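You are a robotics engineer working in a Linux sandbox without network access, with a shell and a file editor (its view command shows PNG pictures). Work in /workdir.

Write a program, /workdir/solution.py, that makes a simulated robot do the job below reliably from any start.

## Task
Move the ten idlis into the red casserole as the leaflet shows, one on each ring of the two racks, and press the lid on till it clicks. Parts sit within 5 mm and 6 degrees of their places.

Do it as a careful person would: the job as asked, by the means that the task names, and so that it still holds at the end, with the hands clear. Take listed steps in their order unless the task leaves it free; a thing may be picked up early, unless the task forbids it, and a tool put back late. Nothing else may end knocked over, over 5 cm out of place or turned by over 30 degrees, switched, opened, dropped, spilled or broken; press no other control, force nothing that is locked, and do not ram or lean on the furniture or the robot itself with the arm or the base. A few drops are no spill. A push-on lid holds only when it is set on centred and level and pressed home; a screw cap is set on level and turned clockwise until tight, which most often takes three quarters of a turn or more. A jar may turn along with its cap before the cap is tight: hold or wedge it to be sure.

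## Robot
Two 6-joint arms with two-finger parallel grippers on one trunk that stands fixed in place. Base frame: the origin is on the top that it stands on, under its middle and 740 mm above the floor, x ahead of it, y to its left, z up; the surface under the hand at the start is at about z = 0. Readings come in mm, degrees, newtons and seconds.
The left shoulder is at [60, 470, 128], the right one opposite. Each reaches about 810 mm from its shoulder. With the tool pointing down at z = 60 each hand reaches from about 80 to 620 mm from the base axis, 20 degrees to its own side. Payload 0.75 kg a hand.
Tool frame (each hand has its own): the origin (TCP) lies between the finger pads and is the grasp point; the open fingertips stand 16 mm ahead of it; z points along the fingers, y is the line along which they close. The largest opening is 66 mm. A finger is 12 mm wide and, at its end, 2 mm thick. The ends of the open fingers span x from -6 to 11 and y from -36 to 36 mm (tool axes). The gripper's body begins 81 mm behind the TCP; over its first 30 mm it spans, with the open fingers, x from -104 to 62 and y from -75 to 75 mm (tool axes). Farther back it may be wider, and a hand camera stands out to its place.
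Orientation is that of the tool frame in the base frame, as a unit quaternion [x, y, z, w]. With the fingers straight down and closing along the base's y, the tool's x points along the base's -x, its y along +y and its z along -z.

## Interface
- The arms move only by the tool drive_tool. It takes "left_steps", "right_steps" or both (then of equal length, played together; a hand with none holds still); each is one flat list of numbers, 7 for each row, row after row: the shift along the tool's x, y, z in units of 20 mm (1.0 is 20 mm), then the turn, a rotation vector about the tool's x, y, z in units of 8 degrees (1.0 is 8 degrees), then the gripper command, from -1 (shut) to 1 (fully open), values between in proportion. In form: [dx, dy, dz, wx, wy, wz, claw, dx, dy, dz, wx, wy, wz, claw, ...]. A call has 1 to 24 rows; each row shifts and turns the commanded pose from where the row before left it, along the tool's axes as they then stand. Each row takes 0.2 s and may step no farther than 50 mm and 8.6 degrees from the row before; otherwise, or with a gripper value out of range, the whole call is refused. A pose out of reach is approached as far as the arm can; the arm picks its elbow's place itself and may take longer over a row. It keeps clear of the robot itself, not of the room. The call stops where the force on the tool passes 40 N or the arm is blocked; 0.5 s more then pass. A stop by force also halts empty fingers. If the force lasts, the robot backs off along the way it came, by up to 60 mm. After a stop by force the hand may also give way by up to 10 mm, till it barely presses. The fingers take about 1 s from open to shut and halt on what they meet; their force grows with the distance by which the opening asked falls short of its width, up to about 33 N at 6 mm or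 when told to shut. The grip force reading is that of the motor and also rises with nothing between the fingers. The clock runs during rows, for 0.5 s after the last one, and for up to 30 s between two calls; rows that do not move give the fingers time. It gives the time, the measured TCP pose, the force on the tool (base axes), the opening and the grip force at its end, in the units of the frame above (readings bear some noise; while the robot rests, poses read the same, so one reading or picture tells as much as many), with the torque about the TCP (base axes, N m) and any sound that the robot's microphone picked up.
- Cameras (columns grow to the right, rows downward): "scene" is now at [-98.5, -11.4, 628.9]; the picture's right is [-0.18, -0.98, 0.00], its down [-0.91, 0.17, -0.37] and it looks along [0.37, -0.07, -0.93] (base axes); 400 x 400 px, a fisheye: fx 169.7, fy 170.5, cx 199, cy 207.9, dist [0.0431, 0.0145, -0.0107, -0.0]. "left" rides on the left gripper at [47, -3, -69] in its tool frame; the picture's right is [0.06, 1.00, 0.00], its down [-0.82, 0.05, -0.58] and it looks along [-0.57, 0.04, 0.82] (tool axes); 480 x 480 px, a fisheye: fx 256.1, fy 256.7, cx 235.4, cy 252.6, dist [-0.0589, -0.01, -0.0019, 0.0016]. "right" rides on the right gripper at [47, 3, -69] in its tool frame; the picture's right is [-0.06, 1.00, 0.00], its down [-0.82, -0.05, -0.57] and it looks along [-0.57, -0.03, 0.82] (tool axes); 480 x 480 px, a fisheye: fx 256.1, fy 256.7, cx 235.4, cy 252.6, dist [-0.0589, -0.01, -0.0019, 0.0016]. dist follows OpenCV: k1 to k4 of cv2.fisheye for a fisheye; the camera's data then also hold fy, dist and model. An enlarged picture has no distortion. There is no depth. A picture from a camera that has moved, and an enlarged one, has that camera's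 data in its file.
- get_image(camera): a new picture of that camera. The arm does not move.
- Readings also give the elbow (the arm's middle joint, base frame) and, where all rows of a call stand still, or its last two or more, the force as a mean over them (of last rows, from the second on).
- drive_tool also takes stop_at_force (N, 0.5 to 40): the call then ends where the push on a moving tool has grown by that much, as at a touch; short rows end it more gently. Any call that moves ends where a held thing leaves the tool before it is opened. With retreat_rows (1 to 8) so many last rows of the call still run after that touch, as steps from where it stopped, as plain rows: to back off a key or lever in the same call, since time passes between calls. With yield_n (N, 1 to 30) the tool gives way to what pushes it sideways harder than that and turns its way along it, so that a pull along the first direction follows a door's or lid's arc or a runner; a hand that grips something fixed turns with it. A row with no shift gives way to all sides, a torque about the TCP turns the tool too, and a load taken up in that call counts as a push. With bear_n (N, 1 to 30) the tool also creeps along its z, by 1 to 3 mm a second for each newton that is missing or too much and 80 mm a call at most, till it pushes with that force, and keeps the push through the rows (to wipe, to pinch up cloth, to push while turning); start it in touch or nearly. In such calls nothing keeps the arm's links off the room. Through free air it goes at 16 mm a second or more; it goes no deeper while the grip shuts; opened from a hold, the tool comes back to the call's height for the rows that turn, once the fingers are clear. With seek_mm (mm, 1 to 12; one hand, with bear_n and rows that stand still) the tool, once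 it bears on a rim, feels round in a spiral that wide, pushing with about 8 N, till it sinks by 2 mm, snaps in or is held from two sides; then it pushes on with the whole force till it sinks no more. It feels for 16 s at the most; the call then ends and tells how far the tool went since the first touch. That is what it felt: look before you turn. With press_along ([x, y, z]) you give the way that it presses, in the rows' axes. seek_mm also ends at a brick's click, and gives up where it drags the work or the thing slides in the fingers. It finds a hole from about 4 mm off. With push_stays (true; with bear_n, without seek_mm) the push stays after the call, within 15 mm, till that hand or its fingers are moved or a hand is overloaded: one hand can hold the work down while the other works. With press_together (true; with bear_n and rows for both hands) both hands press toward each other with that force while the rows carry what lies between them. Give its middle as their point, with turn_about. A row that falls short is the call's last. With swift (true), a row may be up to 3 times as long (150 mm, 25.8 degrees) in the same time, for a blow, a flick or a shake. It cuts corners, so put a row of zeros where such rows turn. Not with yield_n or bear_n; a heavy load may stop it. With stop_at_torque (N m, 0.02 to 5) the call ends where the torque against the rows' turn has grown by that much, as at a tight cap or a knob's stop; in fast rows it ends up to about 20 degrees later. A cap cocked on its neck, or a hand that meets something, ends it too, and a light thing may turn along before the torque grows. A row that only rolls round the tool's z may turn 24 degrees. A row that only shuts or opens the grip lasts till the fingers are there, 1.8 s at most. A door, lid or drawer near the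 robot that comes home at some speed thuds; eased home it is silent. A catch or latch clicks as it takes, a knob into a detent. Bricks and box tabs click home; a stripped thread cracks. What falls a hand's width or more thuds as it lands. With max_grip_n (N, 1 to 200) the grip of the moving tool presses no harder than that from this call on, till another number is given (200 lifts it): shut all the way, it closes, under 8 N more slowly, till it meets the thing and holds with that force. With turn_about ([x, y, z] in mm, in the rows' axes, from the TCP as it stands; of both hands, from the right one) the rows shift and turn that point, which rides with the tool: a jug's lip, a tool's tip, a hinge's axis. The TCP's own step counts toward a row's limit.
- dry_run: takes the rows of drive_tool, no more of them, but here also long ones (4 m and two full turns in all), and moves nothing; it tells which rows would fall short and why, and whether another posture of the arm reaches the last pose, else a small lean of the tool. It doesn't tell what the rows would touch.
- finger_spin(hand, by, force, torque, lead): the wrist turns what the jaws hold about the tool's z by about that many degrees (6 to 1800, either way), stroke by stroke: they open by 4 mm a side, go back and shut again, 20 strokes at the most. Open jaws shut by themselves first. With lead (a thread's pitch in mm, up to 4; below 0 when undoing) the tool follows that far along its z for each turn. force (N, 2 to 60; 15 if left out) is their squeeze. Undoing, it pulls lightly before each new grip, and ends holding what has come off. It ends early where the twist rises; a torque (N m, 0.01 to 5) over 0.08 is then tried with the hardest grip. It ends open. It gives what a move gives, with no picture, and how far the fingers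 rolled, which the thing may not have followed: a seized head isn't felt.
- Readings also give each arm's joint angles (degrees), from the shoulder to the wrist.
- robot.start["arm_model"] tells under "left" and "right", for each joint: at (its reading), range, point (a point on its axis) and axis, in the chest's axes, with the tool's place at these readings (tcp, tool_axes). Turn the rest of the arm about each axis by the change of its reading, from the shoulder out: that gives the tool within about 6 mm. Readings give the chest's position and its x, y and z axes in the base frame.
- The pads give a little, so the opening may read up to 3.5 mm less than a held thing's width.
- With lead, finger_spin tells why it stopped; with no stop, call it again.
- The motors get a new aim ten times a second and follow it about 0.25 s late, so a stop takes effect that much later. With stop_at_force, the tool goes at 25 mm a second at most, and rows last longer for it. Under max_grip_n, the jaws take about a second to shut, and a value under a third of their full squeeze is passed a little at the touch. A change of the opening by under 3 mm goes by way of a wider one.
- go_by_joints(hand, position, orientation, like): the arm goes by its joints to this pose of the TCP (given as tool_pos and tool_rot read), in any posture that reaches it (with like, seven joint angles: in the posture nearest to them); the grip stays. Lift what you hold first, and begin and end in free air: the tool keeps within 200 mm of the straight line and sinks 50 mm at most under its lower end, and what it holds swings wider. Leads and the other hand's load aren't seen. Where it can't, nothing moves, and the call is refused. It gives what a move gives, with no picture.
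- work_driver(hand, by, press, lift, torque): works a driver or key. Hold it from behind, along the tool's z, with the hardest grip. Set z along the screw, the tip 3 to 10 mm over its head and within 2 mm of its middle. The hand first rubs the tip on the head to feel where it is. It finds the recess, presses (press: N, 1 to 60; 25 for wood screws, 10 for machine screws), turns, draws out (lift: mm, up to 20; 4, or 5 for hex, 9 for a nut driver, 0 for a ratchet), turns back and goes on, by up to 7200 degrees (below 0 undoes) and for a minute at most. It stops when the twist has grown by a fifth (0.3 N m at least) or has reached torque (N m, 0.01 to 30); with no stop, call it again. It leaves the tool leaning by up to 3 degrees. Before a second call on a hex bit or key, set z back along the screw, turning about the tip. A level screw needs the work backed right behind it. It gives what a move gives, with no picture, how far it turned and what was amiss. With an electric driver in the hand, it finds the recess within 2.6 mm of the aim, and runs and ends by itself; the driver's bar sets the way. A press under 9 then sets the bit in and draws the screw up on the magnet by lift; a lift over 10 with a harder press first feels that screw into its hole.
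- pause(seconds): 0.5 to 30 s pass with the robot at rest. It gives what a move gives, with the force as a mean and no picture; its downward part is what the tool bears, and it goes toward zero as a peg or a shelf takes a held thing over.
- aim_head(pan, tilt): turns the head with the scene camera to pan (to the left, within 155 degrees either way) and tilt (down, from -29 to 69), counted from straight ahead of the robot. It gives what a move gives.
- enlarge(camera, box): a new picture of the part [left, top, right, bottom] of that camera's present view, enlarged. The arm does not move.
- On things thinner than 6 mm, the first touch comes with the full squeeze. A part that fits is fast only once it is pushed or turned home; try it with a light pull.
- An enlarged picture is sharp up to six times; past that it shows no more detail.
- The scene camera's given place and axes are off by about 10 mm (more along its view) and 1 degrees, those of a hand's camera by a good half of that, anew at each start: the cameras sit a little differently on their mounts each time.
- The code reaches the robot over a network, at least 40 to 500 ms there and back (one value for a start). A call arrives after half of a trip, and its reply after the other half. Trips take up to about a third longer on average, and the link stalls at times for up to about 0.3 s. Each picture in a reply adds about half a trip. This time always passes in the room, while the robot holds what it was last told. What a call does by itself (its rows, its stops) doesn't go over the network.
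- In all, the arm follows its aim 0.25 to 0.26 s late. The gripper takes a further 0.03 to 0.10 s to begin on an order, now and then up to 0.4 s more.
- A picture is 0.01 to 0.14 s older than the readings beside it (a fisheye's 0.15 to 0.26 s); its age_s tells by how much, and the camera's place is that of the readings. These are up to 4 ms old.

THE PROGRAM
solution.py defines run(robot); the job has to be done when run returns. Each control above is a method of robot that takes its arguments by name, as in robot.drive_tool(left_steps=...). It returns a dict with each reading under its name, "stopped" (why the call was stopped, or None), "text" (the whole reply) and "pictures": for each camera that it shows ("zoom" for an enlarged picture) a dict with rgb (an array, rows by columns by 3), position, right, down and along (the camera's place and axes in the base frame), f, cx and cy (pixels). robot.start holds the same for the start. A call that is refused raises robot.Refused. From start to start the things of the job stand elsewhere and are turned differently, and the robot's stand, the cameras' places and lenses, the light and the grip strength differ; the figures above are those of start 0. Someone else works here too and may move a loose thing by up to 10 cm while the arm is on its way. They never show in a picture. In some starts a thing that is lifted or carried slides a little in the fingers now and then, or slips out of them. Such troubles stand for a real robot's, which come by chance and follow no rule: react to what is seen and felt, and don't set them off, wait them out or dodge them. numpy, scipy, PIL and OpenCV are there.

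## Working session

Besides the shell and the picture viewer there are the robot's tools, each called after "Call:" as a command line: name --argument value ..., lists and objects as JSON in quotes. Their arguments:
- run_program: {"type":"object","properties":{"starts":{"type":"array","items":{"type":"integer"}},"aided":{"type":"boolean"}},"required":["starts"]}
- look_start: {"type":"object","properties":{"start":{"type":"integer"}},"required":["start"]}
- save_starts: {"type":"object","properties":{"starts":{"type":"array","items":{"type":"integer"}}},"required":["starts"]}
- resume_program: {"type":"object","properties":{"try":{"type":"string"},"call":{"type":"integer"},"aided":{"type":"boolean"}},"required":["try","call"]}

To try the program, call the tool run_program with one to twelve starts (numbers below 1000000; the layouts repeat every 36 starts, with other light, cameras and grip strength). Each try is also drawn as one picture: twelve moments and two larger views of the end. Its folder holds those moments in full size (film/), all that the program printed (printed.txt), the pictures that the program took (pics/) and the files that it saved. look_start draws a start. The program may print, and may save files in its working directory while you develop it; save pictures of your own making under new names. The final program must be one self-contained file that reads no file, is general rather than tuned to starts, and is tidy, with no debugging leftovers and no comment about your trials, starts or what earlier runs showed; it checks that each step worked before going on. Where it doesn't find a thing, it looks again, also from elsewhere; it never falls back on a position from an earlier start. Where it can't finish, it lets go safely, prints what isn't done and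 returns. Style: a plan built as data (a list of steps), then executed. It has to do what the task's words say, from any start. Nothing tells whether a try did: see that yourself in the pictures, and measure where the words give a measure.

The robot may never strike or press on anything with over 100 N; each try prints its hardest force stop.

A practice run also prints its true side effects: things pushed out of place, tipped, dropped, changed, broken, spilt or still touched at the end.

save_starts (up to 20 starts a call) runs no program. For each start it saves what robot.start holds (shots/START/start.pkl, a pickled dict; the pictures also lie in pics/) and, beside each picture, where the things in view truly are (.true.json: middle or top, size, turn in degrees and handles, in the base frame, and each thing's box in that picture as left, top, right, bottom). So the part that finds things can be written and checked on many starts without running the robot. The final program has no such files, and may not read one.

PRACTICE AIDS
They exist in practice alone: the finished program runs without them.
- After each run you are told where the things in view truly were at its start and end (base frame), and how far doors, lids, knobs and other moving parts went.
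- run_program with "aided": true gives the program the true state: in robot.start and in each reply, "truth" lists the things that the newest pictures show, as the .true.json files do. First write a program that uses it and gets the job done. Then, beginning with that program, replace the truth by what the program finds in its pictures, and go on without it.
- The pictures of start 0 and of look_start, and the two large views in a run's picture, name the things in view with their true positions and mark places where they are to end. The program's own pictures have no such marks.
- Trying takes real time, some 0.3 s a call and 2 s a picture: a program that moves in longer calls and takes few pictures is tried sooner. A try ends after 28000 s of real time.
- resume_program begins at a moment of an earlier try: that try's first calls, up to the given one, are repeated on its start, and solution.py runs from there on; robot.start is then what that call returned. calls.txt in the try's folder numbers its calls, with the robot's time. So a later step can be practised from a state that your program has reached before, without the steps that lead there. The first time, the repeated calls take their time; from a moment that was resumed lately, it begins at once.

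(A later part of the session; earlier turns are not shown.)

```bash
cd /workdir; cat src/job.py | head -420
```

```text
# ---------------------------------------------------------------- the work

PAD = np.array([4.0, 0.0, 8.0])  # where a thing's grasp point lies in the tool frame
YAWS = np.arange(-170.0, 171.0, 10.0)


class Approach(NamedTuple):
    """How a hand may come at a thing: its leans (the best first), the height it looks from and the room it needs."""
    pitches: tuple
    hover: float = 60.0
    least_gap: float = 1.5


BY_KNOB = Approach((10, 5, 17, 24, 30))
STEEP = Approach((15, 20, 10))  # leaves an idli in the fingers as the casserole needs it
LEANING = Approach((15, 24, 6, 32, 39, 45))
CRAMPED = Approach((15, *range(-15, 56, 5)), 42.0, -2.0)

# For each kind: the height above its place at which it arrives, then the (height, tolerance) of each halt below that.
DESCENTS = {IDLI: (100, [(27, 1.5), (6, 1.0)]),
            SMALL_RACK: (125, [(86, 2.0), (48, 1.0), (28, 1.2), (8, 1.2)]),
            LARGE_RACK: (90, [(50, 1.0), (28, 1.2), (8, 1.2)]),
            LID: (65, [(15, 1.0)])}


def tool_at(point, axes, point_in_tool):
    return frame(point - axes @ point_in_tool, axes)


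class Job:
    def __init__(self, robot):
        self.robot, self.world = robot, World(robot)
        self.left, self.right = self.world.hands
        self.setbacks = []  # where taking hold has failed: the thing's pose and the tool's
        self.dropped = None  # a rack or the lid, as it was when it slipped out of the fingers

    # ---- getting about

    def park(self, hand):
        if apart(hand.pose, hand.rest) > 40 or hand.pose[2, 3] < hand.rest[2, 3] - 40:
            hand.move(*route(self.world, hand, hand.rest))
        if not hand.in_step:
            hand.start_afresh(hand.rest)

    def travel(self, hand, target):
        """Goes to a pose with the other hand out of the way, and makes sure of the casserole before coming down."""
        self.park(self.left if hand is self.right else self.right)
        waypoints = route(self.world, hand, target)
        hand.move(*waypoints)
        near = any(apart(target, pot.pose) < 320 for pot in self.world.every(CASSEROLE))
        if near and (hand.held or target[2, 3] < 150) and self.world.casserole_moved():
            raise Trouble("the casserole has been moved")
        if waypoints[-1][2, 3] > target[2, 3]:
            hand.move(target)

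    def vantage(self, hand, pose, distance, turned=0.0, least_gap=15):
        """A tool pose from which the hand camera looks down on a place, or None."""
        yaw, pitch = np.meshgrid(np.arange(-150.0, 151, 15), np.arange(0.0, 46, 9))
        poses = tool_at(pose[:3, 3], tool_axes(bearing(hand.side, pose[:3, 3]) + yaw, pitch), [15, 0, distance])
        return best_pose(self.world, hand, poses, abs(yaw - turned) / 60 + pitch / 20, least_gap=least_gap)

    def view_of(self, pose, distance, turned=0.0):
        """A hand's view of a place, or None if neither hand gets there."""
        for hand in (self.right, self.left):
            vantage = self.vantage(hand, pose, distance, turned)
            if vantage is not None:
                self.travel(hand, vantage)
                return hand.look()
        return None

    # ---- getting to know the table and the robot's own errors

    def overview(self):
        for hand in self.world.hands:
            self.park(hand)
        return self.world.head.look()

    def prepare(self):
        world = self.world
        for hand in world.hands:
            hand.errors = np.zeros_like(hand.errors)
            hand.start_afresh(hand.rest)
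        world.head.errors, world.things = np.zeros_like(world.head.errors), []
        world.head.aim()
        world.survey(world.head.look())
        idlis = [thing for thing in world.every(IDLI) if self.vantage(self.left, thing.pose, 150, 0, 35) is not None]
        spread = sorted(idlis, key=lambda thing: apart(thing.pose, self.left.rest))[:1]
        while len(spread) < min(4, len(idlis)):
            spread.append(max(idlis, key=lambda thing: min(apart(thing.pose, other.pose) for other in spread)))
        looks = [(self.left, thing, 150, turned) for thing, turned in zip(spread, (0, 60, 0, -60))]
        looks += [(self.left, thing, 110, -90) for thing in spread[:1]]
        looks += [(self.right, thing, distance, turned) for kind, distance, turned in (
            (LID, 200, 0), (LARGE_RACK, 150, 0), (SMALL_RACK, 130, -75), (SMALL_RACK, 170, 60), (CASSEROLE, 230, 0))
            for thing in world.every(kind)]
        views = []
        for hand, thing, distance, turned in looks:
            vantage = self.vantage(hand, thing.pose, distance, turned, 35)
            if vantage is not None:
                self.travel(hand, vantage)
                views.append(hand.look())
        world.calibrate(self.overview(), views)

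    def view_into_casserole(self, distance=195, turned=0.0):
        view = self.view_of(self.find(CASSEROLE).pose, distance, turned)
        if view is None:
            raise Trouble("the casserole is out of reach")
        return view

    def inspect(self):
        self.world.look_into(self.view_into_casserole())

    def search(self):
        """Looks over the table from one place after another, and yields before and after each look."""
        world = self.world
        yield
        world.survey(self.overview())
        yield
        for hand in world.hands:
            aside = self.vantage(hand, frame([260, 0.3 * SHOULDER[hand.side][1], 0]), 230)
            if aside is not None:
                self.travel(hand, aside)
                world.survey(world.head.look())
                yield
        grid = [frame([x, y, 0]) for y in np.linspace(world.high[1], world.low[1], 7)
                for x in np.linspace(world.low[0], world.high[0], 3)]
        for place in world.round_casserole(170) + grid:
            view = self.view_of(place, 190)
            for kind, total in COUNTS.items():
                if view and (kind is IDLI or len(world.every(kind)) < total):
                    world.take_in(view, kind, place, 180)
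            yield

    def find(self, kind):
        for _ in self.search():
            if self.world.every(kind):
                break
        return self.world.the(kind)

    # ---- taking hold

    def setbacks_at(self, thing):
        return [tool for place, tool in self.setbacks if apart(thing.pose, place) < 25]

    def reluctance(self, thing, axes):
        """A cost for those turns of the tool at which taking a thing has failed."""
        return sum(2 * np.exp(-np.square(axes - tool[:3, :3]).sum(axis=(-1, -2))) for tool in self.setbacks_at(thing))

    def choose_grasp(self, hand, thing, approach, like=None):
        """The best tool pose for taking a thing, or None."""
        yaw, pitch, lift = np.meshgrid(YAWS, approach.pitches, (0, 2.5, 5) if thing.kind is IDLI else (0,))
        axes = tool_axes(bearing(hand.side, thing.pose[:3, 3]) + yaw, pitch)
        if tilt_of(thing.pose) > (14 if thing.kind is IDLI else 4):
            axes = thing.pose[:3, :3] @ turn("z", -heading_of(thing.pose)) @ axes
        poses = tool_at(carry(thing.pose, thing.kind.grasp_point) + lift[..., None] * [0, 0, 1], axes, PAD)
        costs = abs(yaw) / 200 + abs(pitch - approach.pitches[0]) / 20 + lift / 4
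        costs = costs + 5 * abs(axes[..., 2, 1]) + self.reluctance(thing, axes)
        if like is not None:
            costs = costs + 1.5 * (abs(axes - like[:3, :3]).max(axis=(-1, -2)) > 0.06)
        return best_pose(self.world, hand, poses, costs, np.linspace(0, approach.hover, 4), thing, approach.least_gap)

    def reach_for(self, hand, thing, approach):
        """Brings the open hand just above a thing, following it if it is moved, and gives the pose for the grasp."""
        grasp = self.choose_grasp(hand, thing, approach)
        for _ in range(4):
            if grasp is None:
                self.world.things.remove(thing)  # to be sought anew
                raise Trouble(f"the {hand.side} hand has no room to take the {thing.name}")
            self.travel(hand, raised(grasp, approach.hover))
            self.world.locate(hand.look(), thing)
            aimed, grasp = grasp, self.choose_grasp(hand, thing, approach, like=grasp)
            if grasp is not None and (abs(change_between(aimed, grasp)) < [12, 12, 12, 4, 4, 4]).all():
                hand.settle(raised(grasp, 26), 2.5)
                view = hand.look()
                pose = follow(view, thing.kind, thing.pose, SEATED * [1, 1, 0.5, 1, 1, 1])
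                if pose is not None and apart(pose, thing.pose) < 4:
                    shift = frame((slid(view, thing.kind, pose, thing.pose[2, 3]) - thing.pose)[:3, 3])
                    thing.pose = shift @ thing.pose
                    return shift @ grasp
        raise Trouble(f"the {thing.name} does not stay where it is seen")

    def close_on(self, hand, thing):
        hand.set_opening(0, max_grip_n=thing.kind.grip_force)
        LOG("grasp", thing.name, hand.side, hand.width, tilt_of(hand.pose))
        if not hand.grips(thing.kind):
            hand.set_opening(FULL_OPENING)
            raise Trouble(f"the {hand.side} hand does not get hold of the {thing.name}")
        hand.held, hand.hold = thing, np.linalg.inv(hand.pose) @ thing.pose

    def pick(self, hand, thing, approach):
        world = self.world
        try:
            hand.lower(self.reach_for(hand, thing, approach), [(7, 1.5)])
            self.close_on(hand, thing)
        except Trouble:
            self.setbacks.append((thing.pose, hand.pose))
            raise
        world.most_idlis = max(world.most_idlis, len(world.every(IDLI)))
        world.things.remove(thing)
        hand.move(raised(hand.pose, 35), step=12)
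        self.check_hold(hand)

    def check_hold(self, hand):
        """Measures how the thing lies in the fingers; gives the view that it used."""
        view, kind = hand.look(), hand.held.kind
        if not hand.grips(kind):
            raise Trouble(f"the {kind.name} has slipped out of the {hand.side} hand")
        slack = np.array([5, 5, 5, 5, 5, 5] if kind in RACKS else [5, 5, 5, 1, 1, 1])
        before = view.tool @ hand.hold
        pose = follow(view, kind, before, slack)
        if pose is not None:
            rise = (pose - before)[2, 3]
            if kind is IDLI and abs(rise) < 3.5:  # this much may be due to the idli's own size
                pose = slid(view, kind, pose, before[2, 3] + 0.45 * rise)
            hand.hold = np.linalg.inv(view.tool) @ pose
        LOG("hold", hand.width, carry(hand.hold, kind.grasp_point), OFF(self.robot, kind, view.tool @ hand.hold), kind is not IDLI and (round(tilt_of(view.tool @ hand.hold), 1), [t['tilt'] for t in truths(self.robot) if kind.name in t['name']]) or '')
        return view

    # ---- setting down

    def choose_release(self, hand, place, hover):
        """The best tool pose that sets the held thing upright on a place, or None."""
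        kind = hand.held.kind
        yaw, tipped = np.meshgrid(np.arange(0.0, 360, 72 if kind in RACKS else 6),
                                  (-20, -10, -5, 0, 5, 10) if kind is IDLI else (0,))
        axes = turn("z", yaw) @ hand.hold[:3, :3].T @ turn("y", -tipped)
        headings = np.degrees(np.arctan2(-axes[..., 0, 1], axes[..., 1, 1]))
        costs = abs(wrap(headings - bearing(hand.side, place[:3, 3]))) / 200 + abs(tipped) / 5
        poses = tool_at(carry(place, kind.grasp_point), axes, carry(hand.hold, kind.grasp_point))
        return best_pose(self.world, hand, poses, costs, (0, 20, 40, hover))

    def let_go(self, hand, height):
        """Opens the fingers and draws them straight up; gives the thing that they held."""
        thing, release = hand.held, hand.pose
        thing.pose, hand.held = release @ hand.hold, None
        self.world.things.append(thing)
        hand.set_opening(FULL_OPENING)
        LOG("   opened", (hand.pose - release)[:3, 3])
        hand.move(raised(release, 24), raised(release, height), step=15)
        return thing

    def free_spots(self, hand):
        """Clear places on the table for the held thing that the right hand reaches too, the best first."""
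        (near, right), (far, left) = self.world.low, self.world.high
        x, y = np.mgrid[near:far:15, right:left:15].reshape(2, -1)
        spots = frame(np.c_[x, y, np.zeros_like(x)])
        room = gaps(self.world, spots, np.array([[0, 0, 1.0]]))[:, 1:].min(axis=1) - hand.held.kind.radius
        reach = np.max([np.hypot(x - SHOULDER[side][0], y - SHOULDER[side][1]) for side in (hand.side, "right")], axis=0)
        merit = np.where((room > 8) & (reach < 620), np.minimum(room, 65) - abs(reach - 380) / 10, -np.inf)
        while np.isfinite(merit.max()):
            best = merit.argmax()
            yield spots[best]
            merit[np.hypot(x - x[best], y - y[best]) < 40] = -np.inf

    def set_aside(self, hand):
        """Puts the held thing down on the table, if possible where the right hand can take it again."""
        for choosy in (True, False):
            for spot in self.free_spots(hand):
                release = self.choose_release(hand, raised(spot, 2.5), 40)
                if release is None or choosy and self.choose_grasp(self.right, Thing(hand.held.kind, spot), STEEP) is None:
                    continue
                self.travel(hand, raised(release, 40))
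                hand.lower(release, [(10, 3.0)])
                thing = self.let_go(hand, 50)
                thing.pose = level(thing.pose, 0)
                return
        raise Trouble(f"there is no room on the table for the {hand.held.name}")

    def carry_to(self, hand, place):
        """Brings the held thing above a place in the casserole; gives the view from there."""
        hover, _ = DESCENTS[hand.held.kind]
        release = self.choose_release(hand, place, hover)
        if release is None:
            raise Trouble(f"the {hand.side} hand has no room to put the {hand.held.name} in")
        self.travel(hand, raised(release, hover))
        return self.check_hold(hand)

    def put_in(self, hand, place):
        """Lowers the held thing from above onto a place in the casserole and leaves it there."""
        kind, axes = hand.held.kind, hand.pose[:3, :3]
        if kind is not IDLI:
            yaw = heading_of(hand.pose @ hand.hold)
            axes = turn("z", yaw - (wrap(yaw, 72) if kind in RACKS else 0)) @ hand.hold[:3, :3].T
        hover, stages = DESCENTS[kind]
        hand.lower(tool_at(carry(raised(place, 1.5), kind.grasp_point), axes, carry(hand.hold, kind.grasp_point)), stages)
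        return self.let_go(hand, hover)

    # ---- the plan's steps

    def seat(self, kind):
        """Sets a rack or the lid into its place in the casserole."""
        world, hand = self.world, self.right
        if world.inside(self.find(kind)):
            self.pick(hand, world.the(kind), BY_KNOB)
            self.set_aside(hand)
        self.inspect()
        if not all(world.bears(rack.kind, len(RINGS)) for rack in world.racks_inside()):
            raise Trouble("an idli is not on its ring")
        self.pick(hand, self.find(kind), BY_KNOB)
        self.carry_to(hand, world.seat(kind))
        thing = self.put_in(hand, world.seat(kind))
        world.locate(hand.look(), thing)
        LOG("SEATED", kind.name, change_between(world.seat(kind), thing.pose), world.is_seated(kind))

    def empty_rings(self, rack, leave_out=None):
        others = [idli for idli in self.world.load_of(rack) if idli is not leave_out]
        rings = {number: frame(ring) for number, ring in enumerate(carry(rack.pose, RINGS))}
        return {number: ring for number, ring in rings.items() if all(apart(ring, idli.pose) > 55 for idli in others)}

    def next_idli(self, rack):
        """The idli to be put in next, with the hand and the approach that can take it."""
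        world = self.world
        for _ in self.search():
            strays = [idli for idli in world.load_of(rack) if world.off_ring(idli, rack) >= ON_RING]
            idlis = strays or [idli for idli in world.outside(IDLI) if len(self.setbacks_at(idli)) < 6]
            idlis.sort(key=lambda idli: (len(self.setbacks_at(idli)), apart(idli.pose, frame([150, -50, 0]))))
            for ways in ([(self.right, STEEP), (self.left, LEANING), (self.right, LEANING)],
                         [(self.left, CRAMPED), (self.right, CRAMPED)]):
                for idli, (hand, approach) in itertools.product(idlis, ways):
                    if self.choose_grasp(hand, idli, approach) is not None:
                        return idli, hand, approach
        raise Trouble("no idli is to be seen within reach")

    def fish_out(self, rack):
        """Seeks an idli that has fallen into the casserole and lifts it out. Tells whether there was one."""
        world, hand = self.world, self.right
        views = [self.view_into_casserole(185, turned) for turned in (0, 115, -115)]
        laid = [idli for idli in world.load_of(rack) if idli not in world.astray(rack)]
        bare = RINGS[bare_rings(fit_rack(views[0], rack.pose, SEATED))]
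        middle = seek_fallen(views, rack.pose @ frame([0, 0, RACK_THICKNESS]), laid, bare)
        idli = None if middle is None else Thing(IDLI, frame(middle[:3, 3] - [0, 0, IDLI.radius]))
        if idli is None or len(self.setbacks_at(idli)) > 3:
            world.most_idlis = 0
            return False
        for known in world.astray(rack):
            if apart(known.pose, middle) < IDLI.radius:
                world.things.remove(known)
        yaw, pitch, lift = np.meshgrid(YAWS, np.arange(-20.0, 46, 5), (-8, -4, 0, 4))
        axes = tool_axes(bearing(hand.side, middle[:3, 3]) + yaw, pitch)
        costs = 8 * abs(axes[..., 1] @ middle[:3, 2]) + abs(pitch) / 20 + lift / 8 + self.reluctance(idli, axes)
        poses = tool_at(middle[:3, 3] + lift[..., None] * [0, 0, 1], axes, PAD)
        grasp = best_pose(world, hand, poses, costs, np.linspace(0, 100, 5), least_gap=-4)
        self.setbacks.append((idli.pose, hand.pose if grasp is None else grasp))
        if grasp is None:
            raise Trouble("there is no room to take the idli that has fallen into the casserole")
        LOG("   fish", OFF(self.robot, IDLI, raised(frame(middle[:3, 3]), -12)), tilt_of(grasp), grasp[:3, 1] @ middle[:3, 2], np.sort(gaps(world, grasp[None], hand_points(FULL_OPENING))[0])[:3])
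        self.travel(hand, raised(grasp, 100))
        hand.lower(grasp, [(45, 2.0), (10, 2.0)])
        self.close_on(hand, idli)
        hand.move(raised(hand.pose, 100), step=12)
        if not hand.grips(IDLI):
            raise Trouble("the idli has slipped back into the casserole")
        self.set_aside(hand)
        self.inspect()
        return True

    def lay_idli(self, kind, _count):
        """Puts one more idli on a ring of this rack."""
        world, hand, rack = self.world, self.right, self.world.the(kind)
        awkward = any(self.setbacks_at(idli) or self.choose_grasp(hand, idli, STEEP) is None for idli in world.astray(rack))
        if (awkward or len(world.every(IDLI)) < world.most_idlis) and self.fish_out(rack):
            return
        idli, bringer, approach = self.next_idli(rack)
        if approach is not STEEP:
            self.pick(bringer, idli, approach)
            self.set_aside(bringer)
        self.pick(hand, idli, STEEP)
        rings = self.empty_rings(rack)
        order = sorted(rings, key=lambda number: apart(rings[number], hand.pose))
        order = [number for number in order if self.choose_release(hand, rings[number], DESCENTS[IDLI][0]) is not None]
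        if not order:
            raise Trouble(f"no ring of the {rack.name} is free and within reach")
        if order[0] not in world.follow_rack(self.carry_to(hand, rings[order[0]]), rack):
            raise Trouble(f"the ring of the {rack.name} is not to be seen where it was")
        self.put_in(hand, frame(carry(rack.pose, RINGS[order[0]])))
        world.locate(hand.look(), idli)
        LOG("LAID", world.off_ring(idli, rack), OFF(self.robot, IDLI, idli.pose), OFF(self.robot, rack.kind, rack.pose))

    def press_lid(self):
        """Presses on the lid's knob with the shut fingertips."""
        world, hand, lid = self.world, self.right, self.world.the(LID)
        yaw, pitch = np.meshgrid(YAWS, (0, 7, 14, 21))
        poses = tool_at(carry(lid.pose, KNOB_TOP), tool_axes(heading_of(hand.pose) + yaw, pitch), FINGERTIPS[:3, 3])
        top = best_pose(world, hand, poses, abs(yaw) / 100 + pitch / 20, (0, 60), leave_out=lid)
        if top is None:
            raise Trouble("the lid's knob is out of reach")
        self.travel(hand, raised(top, 50))
        world.locate(hand.look(), lid)
        if not world.is_seated(LID):
            raise Trouble("the lid is not centred on the casserole")
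        hand.set_opening(0)
        hand.lower(tool_at(carry(lid.pose, KNOB_TOP + [0, 0, 3]), top[:3, :3], FINGERTIPS[:3, 3]), [(10, 1.5)])
        for force in (26, 30):
            if not world.has_clicked():
                hand.press(force)
        hand.back_off(45)
        hand.set_opening(FULL_OPENING)
        if not world.has_clicked():
            self.pick(hand, lid, BY_KNOB)
            self.set_aside(hand)
            raise Trouble("the lid did not click")

    # ---- after a mishap, and at the end

    def clear_hands(self):
        """Brings both hands to rest, open; what they still hold goes onto the table."""
        world, reply = self.world, self.robot.pause(seconds=1.5)
        for hand in world.hands:
            hand.note(reply)
            if hand.held and not hand.grips(hand.held.kind):
                if hand.held.kind is not IDLI:
                    self.dropped = Thing(hand.held.kind, hand.pose @ hand.hold)
                hand.held = None
        for hand in world.hands:
            self.park(hand)
            if not hand.held and hand.opening < FULL_OPENING:
                hand.set_opening(FULL_OPENING)
        for hand in world.hands:
            if hand.held:
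```

```bash
cd /workdir; sed -n 420,503p src/job.py; cat src/hand.py; cat src/kinds.py
```

```text
            if hand.held:
                world.survey(world.head.look())
                self.set_aside(hand)
                self.park(hand)

    def retrieve(self, kind, around):
        """Seeks a dropped rack or lid from high above. If it has come to rest on something, it is lifted off."""
        world = self.world
        for place in (level(around, 0), *sorted(world.round_casserole(190), key=lambda place: apart(place, around))):
            view = self.view_of(place, 255)
            pose = view and seek_askew(view, kind, place, 120, 36)
            if pose is not None:
                world.things = [thing for thing in world.things if thing.kind is not kind] + [Thing(kind, pose)]
                LOG("   retrieve", pose[:3, 3], tilt_of(pose), OFF(self.robot, kind, pose), [t['tilt'] for t in truths(self.robot) if kind.name in t['name']])
                if tilt_of(pose) > 3 or pose[2, 3] > 6:
                    self.pick(self.right, world.the(kind), BY_KNOB)
                    self.set_aside(self.right)
                return

    def recover(self):
        self.clear_hands()
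        if self.world.calibrated:
            self.world.survey(self.overview())
            if self.dropped:
                self.retrieve(self.dropped.kind, self.dropped.pose)
                self.dropped = None
            self.inspect()


# ---------------------------------------------------------------- the plan

class Step(NamedTuple):
    title: str
    action: Callable   # a method of Job
    goal: Callable     # a method of World that tells whether the step is done
    details: tuple = ()


def tier(kind, where):
    return [Step(f"set the {kind.name} {where}", Job.seat, World.is_seated, (kind,)),
            *[Step(f"lay idli {count} of 5 on the {kind.name}", Job.lay_idli, World.bears, (kind, count))
              for count in range(1, 6)]]


PLAN = [
    Step("find the things and calibrate the arms", Job.prepare, World.is_calibrated),
    *tier(SMALL_RACK, "on the casserole's floor"),
    *tier(LARGE_RACK, "on the casserole's ledge"),
    Step("set the lid on", Job.seat, World.is_seated, (LID,)),
    Step("press the lid till it clicks", Job.press_lid, World.has_clicked),
]
ATTEMPTS = 20  # for each step, counting the recoveries in between


def undone(world):
    return [step for step in PLAN if not step.goal(world, *step.details)]


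def run(robot):
    """Always works on the first step whose goal is not met, so that whatever has come undone is done again."""
    job, attempts, upset = Job(robot), Counter(), False
    LOG(START(job))
    while undone(job.world) and attempts[undone(job.world)[0]] < ATTEMPTS:
        step = undone(job.world)[0]
        attempts[step] += 1
        try:
            if upset:
                job.recover()
            else:
                LOG("STEP", step.title, NOW(robot))
                step.action(job, *step.details)
            upset = False
        except (Trouble, robot.Refused) as trouble:
            print(f"While trying to {step.title}: {trouble}")
            LOG("TROUBLE", trouble)
            upset = True
    for _ in range(3):
        try:
            job.clear_hands()
            break
        except (Trouble, robot.Refused) as trouble:
            print(f"While clearing the hands: {trouble}")
    for step in undone(job.world):
        print(f"Not done: {step.title}")


# ---------------------------------------------------------------- moving a hand

JOINT_GRAIN = np.array([0.04, 0.05, 0.06, 0.12, 0.1, 0.3])
FULL_OPENING = 66.0
FINGERTIPS = frame([4, 0, 16])
GUARD_FORCE = 18.0  # a descent ends where it meets this much


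def in_rows(start, poses):
    """The poses, with more in between where one lies farther from the last than a row may step."""
    for pose in poses:
        change = change_between(start, pose)
        count = 1 + int(max(np.linalg.norm(change[:3]) / 48, np.linalg.norm(change[3:]) / 8.4))
        yield from (nudged(start, change * (row + 1) / count) for row in range(count))
        start = pose


class Lag:
    """How far each joint stays behind its command: a sag, and a friction that opposes the way it last moved."""

    def __init__(self):
        self.mean = np.zeros((6, 3))  # beyond the usual: sag, friction, and what holds only near the last place
        self.doubt = np.tile(np.diag([0.15, 0.08, 0.2])**2, (6, 1, 1))
        self.joints = np.zeros(6)

    def mix(self, joints, ways):
        return np.c_[np.ones(6), ways, np.exp(-abs(joints - self.joints) / 3)]

    def ahead(self, joints, ways):
        reach = UPPER_ARM * np.sin(np.radians(joints[1] + UPPER_ARM_SLANT)) + FOREARM * np.sin(np.radians(joints[1:3].sum()))
        sag = np.array([0, -0.15 - 0.0018 * reach, -0.6, 0, 0, 0])
        friction = np.array([0.12, 0.05 + 0.0016 * reach, 0.45, 0.1, 0.2, 0.16])
        return sag + ways * friction + (self.mix(joints, ways) * self.mean).sum(axis=1)

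    def learn(self, joints, ways, lags, told):
        """Takes in the lags found after a move, for the joints that it tells of."""
        miss, fade = lags - self.ahead(joints, ways), self.mix(joints, np.ones(6))
        self.joints, self.mean = joints, self.mean * fade
        self.doubt *= fade[:, :, None] * fade[:, None]
        self.doubt[:, 2, 2] += 0.2**2 * (1 - fade[:, 2]**2)
        self.doubt += np.diag([0.01, 0.02, 0.05])**2
        mix = self.mix(joints, ways) * told[:, None]
        spread = np.einsum("jab,jb->ja", self.doubt, mix)
        gain = spread / ((spread * mix).sum(axis=1, keepdims=True) + 0.03**2)
        self.mean += gain * miss.clip(-1, 1)[:, None]
        self.doubt -= gain[:, :, None] * spread[:, None]


class Hand:
    """One arm with its camera. Its poses are true ones: the readings, corrected by what the cameras have shown."""
    error_spread = np.array([1.5, 1, 1.5, 3, 2, 2.5, 0.4, 0.4, 0.4])

    def __init__(self, robot, side):
        self.robot, self.side = robot, side
        self.errors = np.zeros(9)   # of the six joints' readings, then of the camera's aim
        self.ways = np.zeros(6)     # the way each joint last moved
        self.lag = Lag()
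        self.opening = FULL_OPENING
        self.held = self.hold = None  # the thing in the fingers and its pose in the tool frame
        self.sounds = []
        self.note(robot.start)
        self.command, self.in_step = self.reading, False  # in step: the command is known exactly
        self.mount = self.given_mount = np.linalg.inv(self.reading) @ View(robot.start["pictures"][side]).pose
        self.rest = frame(SHOULDER[side] * [1, 1, 0] + [240, 0, 240], tool_axes(0))

    def note(self, reply):
        axes = Rotation.from_quat(reply[self.side + "_tool_rot"]).as_matrix()
        self.reading = frame(reply[self.side + "_tool_pos"], axes)
        self.width, self.posture = reply[self.side + "_grip_width"], list(reply[self.side + "_joint angles"])
        if reply.get("heard"):
            self.sounds.append(str(reply["heard"]))

    @property
    def pose(self):
        return pose_for(self.side, joints_for(self.side, self.reading) + self.errors[:6])

    def grips(self, kind):
        return -8 < self.width - kind.grasp_width < 5

    def true_mount(self, errors):
        return nudged(FINGERTIPS, np.r_[0, 0, 0, errors[6:]]) @ np.linalg.inv(FINGERTIPS) @ self.mount

    def true_camera(self, reported, errors):
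        joints = joints_for(self.side, reported @ np.linalg.inv(self.given_mount))
        return pose_for(self.side, joints + errors[:6]) @ self.true_mount(errors)

    def look(self):
        view = View(self.robot.get_image(camera=self.side)["pictures"][self.side], self)
        self.place_view(view)
        return view

    def place_view(self, view):
        """Gives a view its true pose and marks what the fingers and the rim of the lens hide in it."""
        view.pose = self.true_camera(view.reported, self.errors)
        view.tool = view.pose @ np.linalg.inv(self.true_mount(self.errors))
        rows, columns = np.indices(view.clear.shape)
        view.clear = np.float32(np.hypot(columns - view.middle[0], rows - view.middle[1]) < view.focal[0])
        for finger in finger_points(self.width - 1.5):
            view.hide(carry(view.tool, finger))

    def start_afresh(self, reading):
        """Goes by the joints to a pose in free air, so that the command is known exactly again."""
        self.note(self.robot.go_by_joints(hand=self.side, position=reading[:3, 3].tolist(), like=self.posture,
                                          orientation=Rotation.from_matrix(reading[:3, :3]).as_quat().tolist()))
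        self.command, self.ways, self.lag, self.in_step = reading, np.zeros(6), Lag(), True

    def drive(self, commands, **options):
        """Plays poses, as the motors count them, with the present opening."""
        commands = list(in_rows(self.command, commands))
        for first in range(0, len(commands), 24):
            chunk = np.array(commands[first:first + 24])
            before = np.concatenate([[self.command], chunk[:-1]])
            steps = change_between(before, chunk).reshape(-1, 2, 3) @ before[:, :3, :3] / [[20], [8]]
            rows = np.c_[steps.reshape(-1, 6), np.full(len(chunk), 2 * self.opening / FULL_OPENING - 1)]
            reply = self.robot.drive_tool(**{self.side + "_steps": rows.ravel().tolist()}, **options)
            self.note(reply)
            self.command = chunk[-1]
            if reply["stopped"] or np.linalg.norm(self.command[:3, 3] - self.reading[:3, 3]) > 50:
                self.command, self.in_step = self.reading, False
                raise Trouble(f"the {self.side} arm was held up ({reply['stopped'] or 'it fell short'})")
        return reply

    def move(self, *waypoints, step=35.0, learn=True, **options):
        """Goes through the waypoints, leading each joint by its lag and resting briefly at each."""
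        first, joints, commands, run = self.pose, joints_for(self.side, self.reading), [], np.zeros(6)
        for start, end in zip((first, *waypoints), waypoints):
            for aim in joints_for(self.side, sweep(self.side, start, end, step)) - self.errors[:6]:
                ways = np.where(abs(aim - joints) > JOINT_GRAIN, np.sign(aim - joints), self.ways)
                run = np.where(ways == self.ways, run, 0) + ways * (aim - joints)
                joints, self.ways = aim, ways
                commands.append(pose_for(self.side, aim + self.lag.ahead(aim, ways)))
            commands.append(commands[-1])
        reply = self.drive(commands, **options)
        if learn and self.in_step:
            joints = joints_for(self.side, self.reading)
            lags = joints_for(self.side, self.command) - joints
            LAGS.append((self.side, joints, self.ways, run, lags, self.lag.ahead(joints, self.ways), self.held and self.held.name, np.linalg.norm((self.pose - first)[:3, 3])))
            self.lag.learn(joints, self.ways, lags, run > JOINT_GRAIN)
        return reply

    def settle(self, target, aside):
        """Comes down to the target, ready to stop at a touch, and trims the command until the tool rests there."""
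        guard, high = {"stop_at_force": GUARD_FORCE}, False
        for allowed in aside + 0.35 * np.arange(6):
            self.move(target, step=12, **guard)
            miss = (self.pose - target)[:3, 3]
            LOG("   settle", self.side, target[2, 3], miss)
            if np.hypot(*miss[:2]) < allowed and abs(miss[2]) < 1.5 * allowed:
                return
            if high and miss[2] > 5:
                break
            guard, high = {}, miss[2] > 5
        self.in_step = False
        raise Trouble(f"the {self.side} hand does not come to rest at its place")

    def lower(self, target, stages):
        """Settles at each (height, tolerance) above the target. The last step may touch, so it is not trimmed."""
        for height, aside in stages:
            self.settle(raised(target, height), aside)
        self.move(target, step=4, learn=False, stop_at_force=GUARD_FORCE)
        LOG("   final", self.side, target[2, 3], (self.pose - target)[:3, 3])
        if (self.pose - target)[2, 3] > 5:
            raise Trouble(f"the {self.side} hand does not get down to its place")

    def press(self, force):
        self.in_step = False
        self.drive([self.command] * 12, bear_n=force, press_along=(-self.pose[2, :3]).tolist())

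    def back_off(self, height):
        """Rises by the readings, as a press leaves the command at an unknown depth."""
        top = self.pose[2, 3] + height
        for _ in range(8):
            if self.pose[2, 3] < top:
                self.command = self.reading
                self.move(raised(self.pose, 30))
        self.start_afresh(self.reading)

    def set_opening(self, opening, **options):
        self.opening = opening
        self.drive([self.command] * 2, **options)


# ---------------------------------------------------------------- the things of the job

BRIGHT, RED, PALE = (0.7, 0.3, 0.0), (1.0, -1.0, 0.0), (-1.0, 1.0, 0.0)


@dataclass(eq=False)
class Kind:
    """A round thing. Its frame lies in the middle of its foot; lengths are in mm."""
    name: str
    profile: list      # (radius, height) of the edges that form its outline; the widest comes first
    tint: tuple        # the mix of red, green and blue that falls across that outline
    solids: list       # (inner radius, outer radius, bottom, top) of the rings that it fills
    grasp_height: float = 0.0
    grasp_width: float = 0.0
    grip_force: float = 0.0

    def __post_init__(self):
        self.radius = max(solid[1] for solid in self.solids)
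        self.outline = np.vstack([circle(radius, z, 96) for radius, z in self.profile])
        self.hull = np.vstack([circle(outer, z, 8 + int(outer / 3)) for _, outer, *ends in self.solids for z in ends])
        self.grasp_point = np.array([0, 0, self.grasp_height])


@dataclass(eq=False)
class Thing:
    kind: Kind
    pose: np.ndarray

    @property
    def name(self):
        return self.kind.name


IDLI_PROFILE = [(27.1 * np.cos(angle), 12 + 12.5 * np.sin(angle))
                for angle in np.radians([0, -12, 12, -25, 25, -40, 40, -55, 55, -70, 70])]
IDLI = Kind("idli", IDLI_PROFILE, BRIGHT, [(0, 26.5, 6, 18), (0, 18, 0, 24)], 12, 52, 10)
SMALL_RACK = Kind("small rack", [(100.8, 3.7)], BRIGHT, [(0, 100.5, 0, 0), (0, 9, 0, 31)], 18, 16, 200)
LARGE_RACK = Kind("large rack", [(109.7, 3.5)], BRIGHT, [(0, 109.5, 0, 0), (0, 9, 0, 31)], 18, 16, 200)
LID = Kind("lid", [(121.3, 12), (121.3, 14)], RED, [(0, 122, 10, 16), (0, 112, 0, 20), (0, 60, 0, 28), (0, 21, 0, 54)],
           46, 40, 200)
CASSEROLE = Kind("casserole", [(112.6, 86)], PALE, [(113, 122, 0, 90), (104, 122, 0, 48), (0, 122, 0, 2)])
PLATE = Kind("steamer plate", [(96, 5)], BRIGHT, [(0, 97, 0, 9.5), (0, 10, 0, 34)])
RACKS = (SMALL_RACK, LARGE_RACK)
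COUNTS = {CASSEROLE: 1, LID: 1, SMALL_RACK: 1, LARGE_RACK: 1, PLATE: 2, IDLI: 10}

KNOB_TOP = np.array([0.0, 0.0, 54.0])  # of the lid
RACK_THICKNESS = 4.7
RINGS = circle(63.0, RACK_THICKNESS, 5)
RING_HOLES = np.vstack([circle(7, count=5), circle(15, count=10), circle(23, count=15)])
HOLES = (RINGS[:, None] + RING_HOLES).reshape(-1, 3)
SEAT_HEIGHT = {SMALL_RACK: 10.0, LARGE_RACK: 46.0, LID: 82.0}
```

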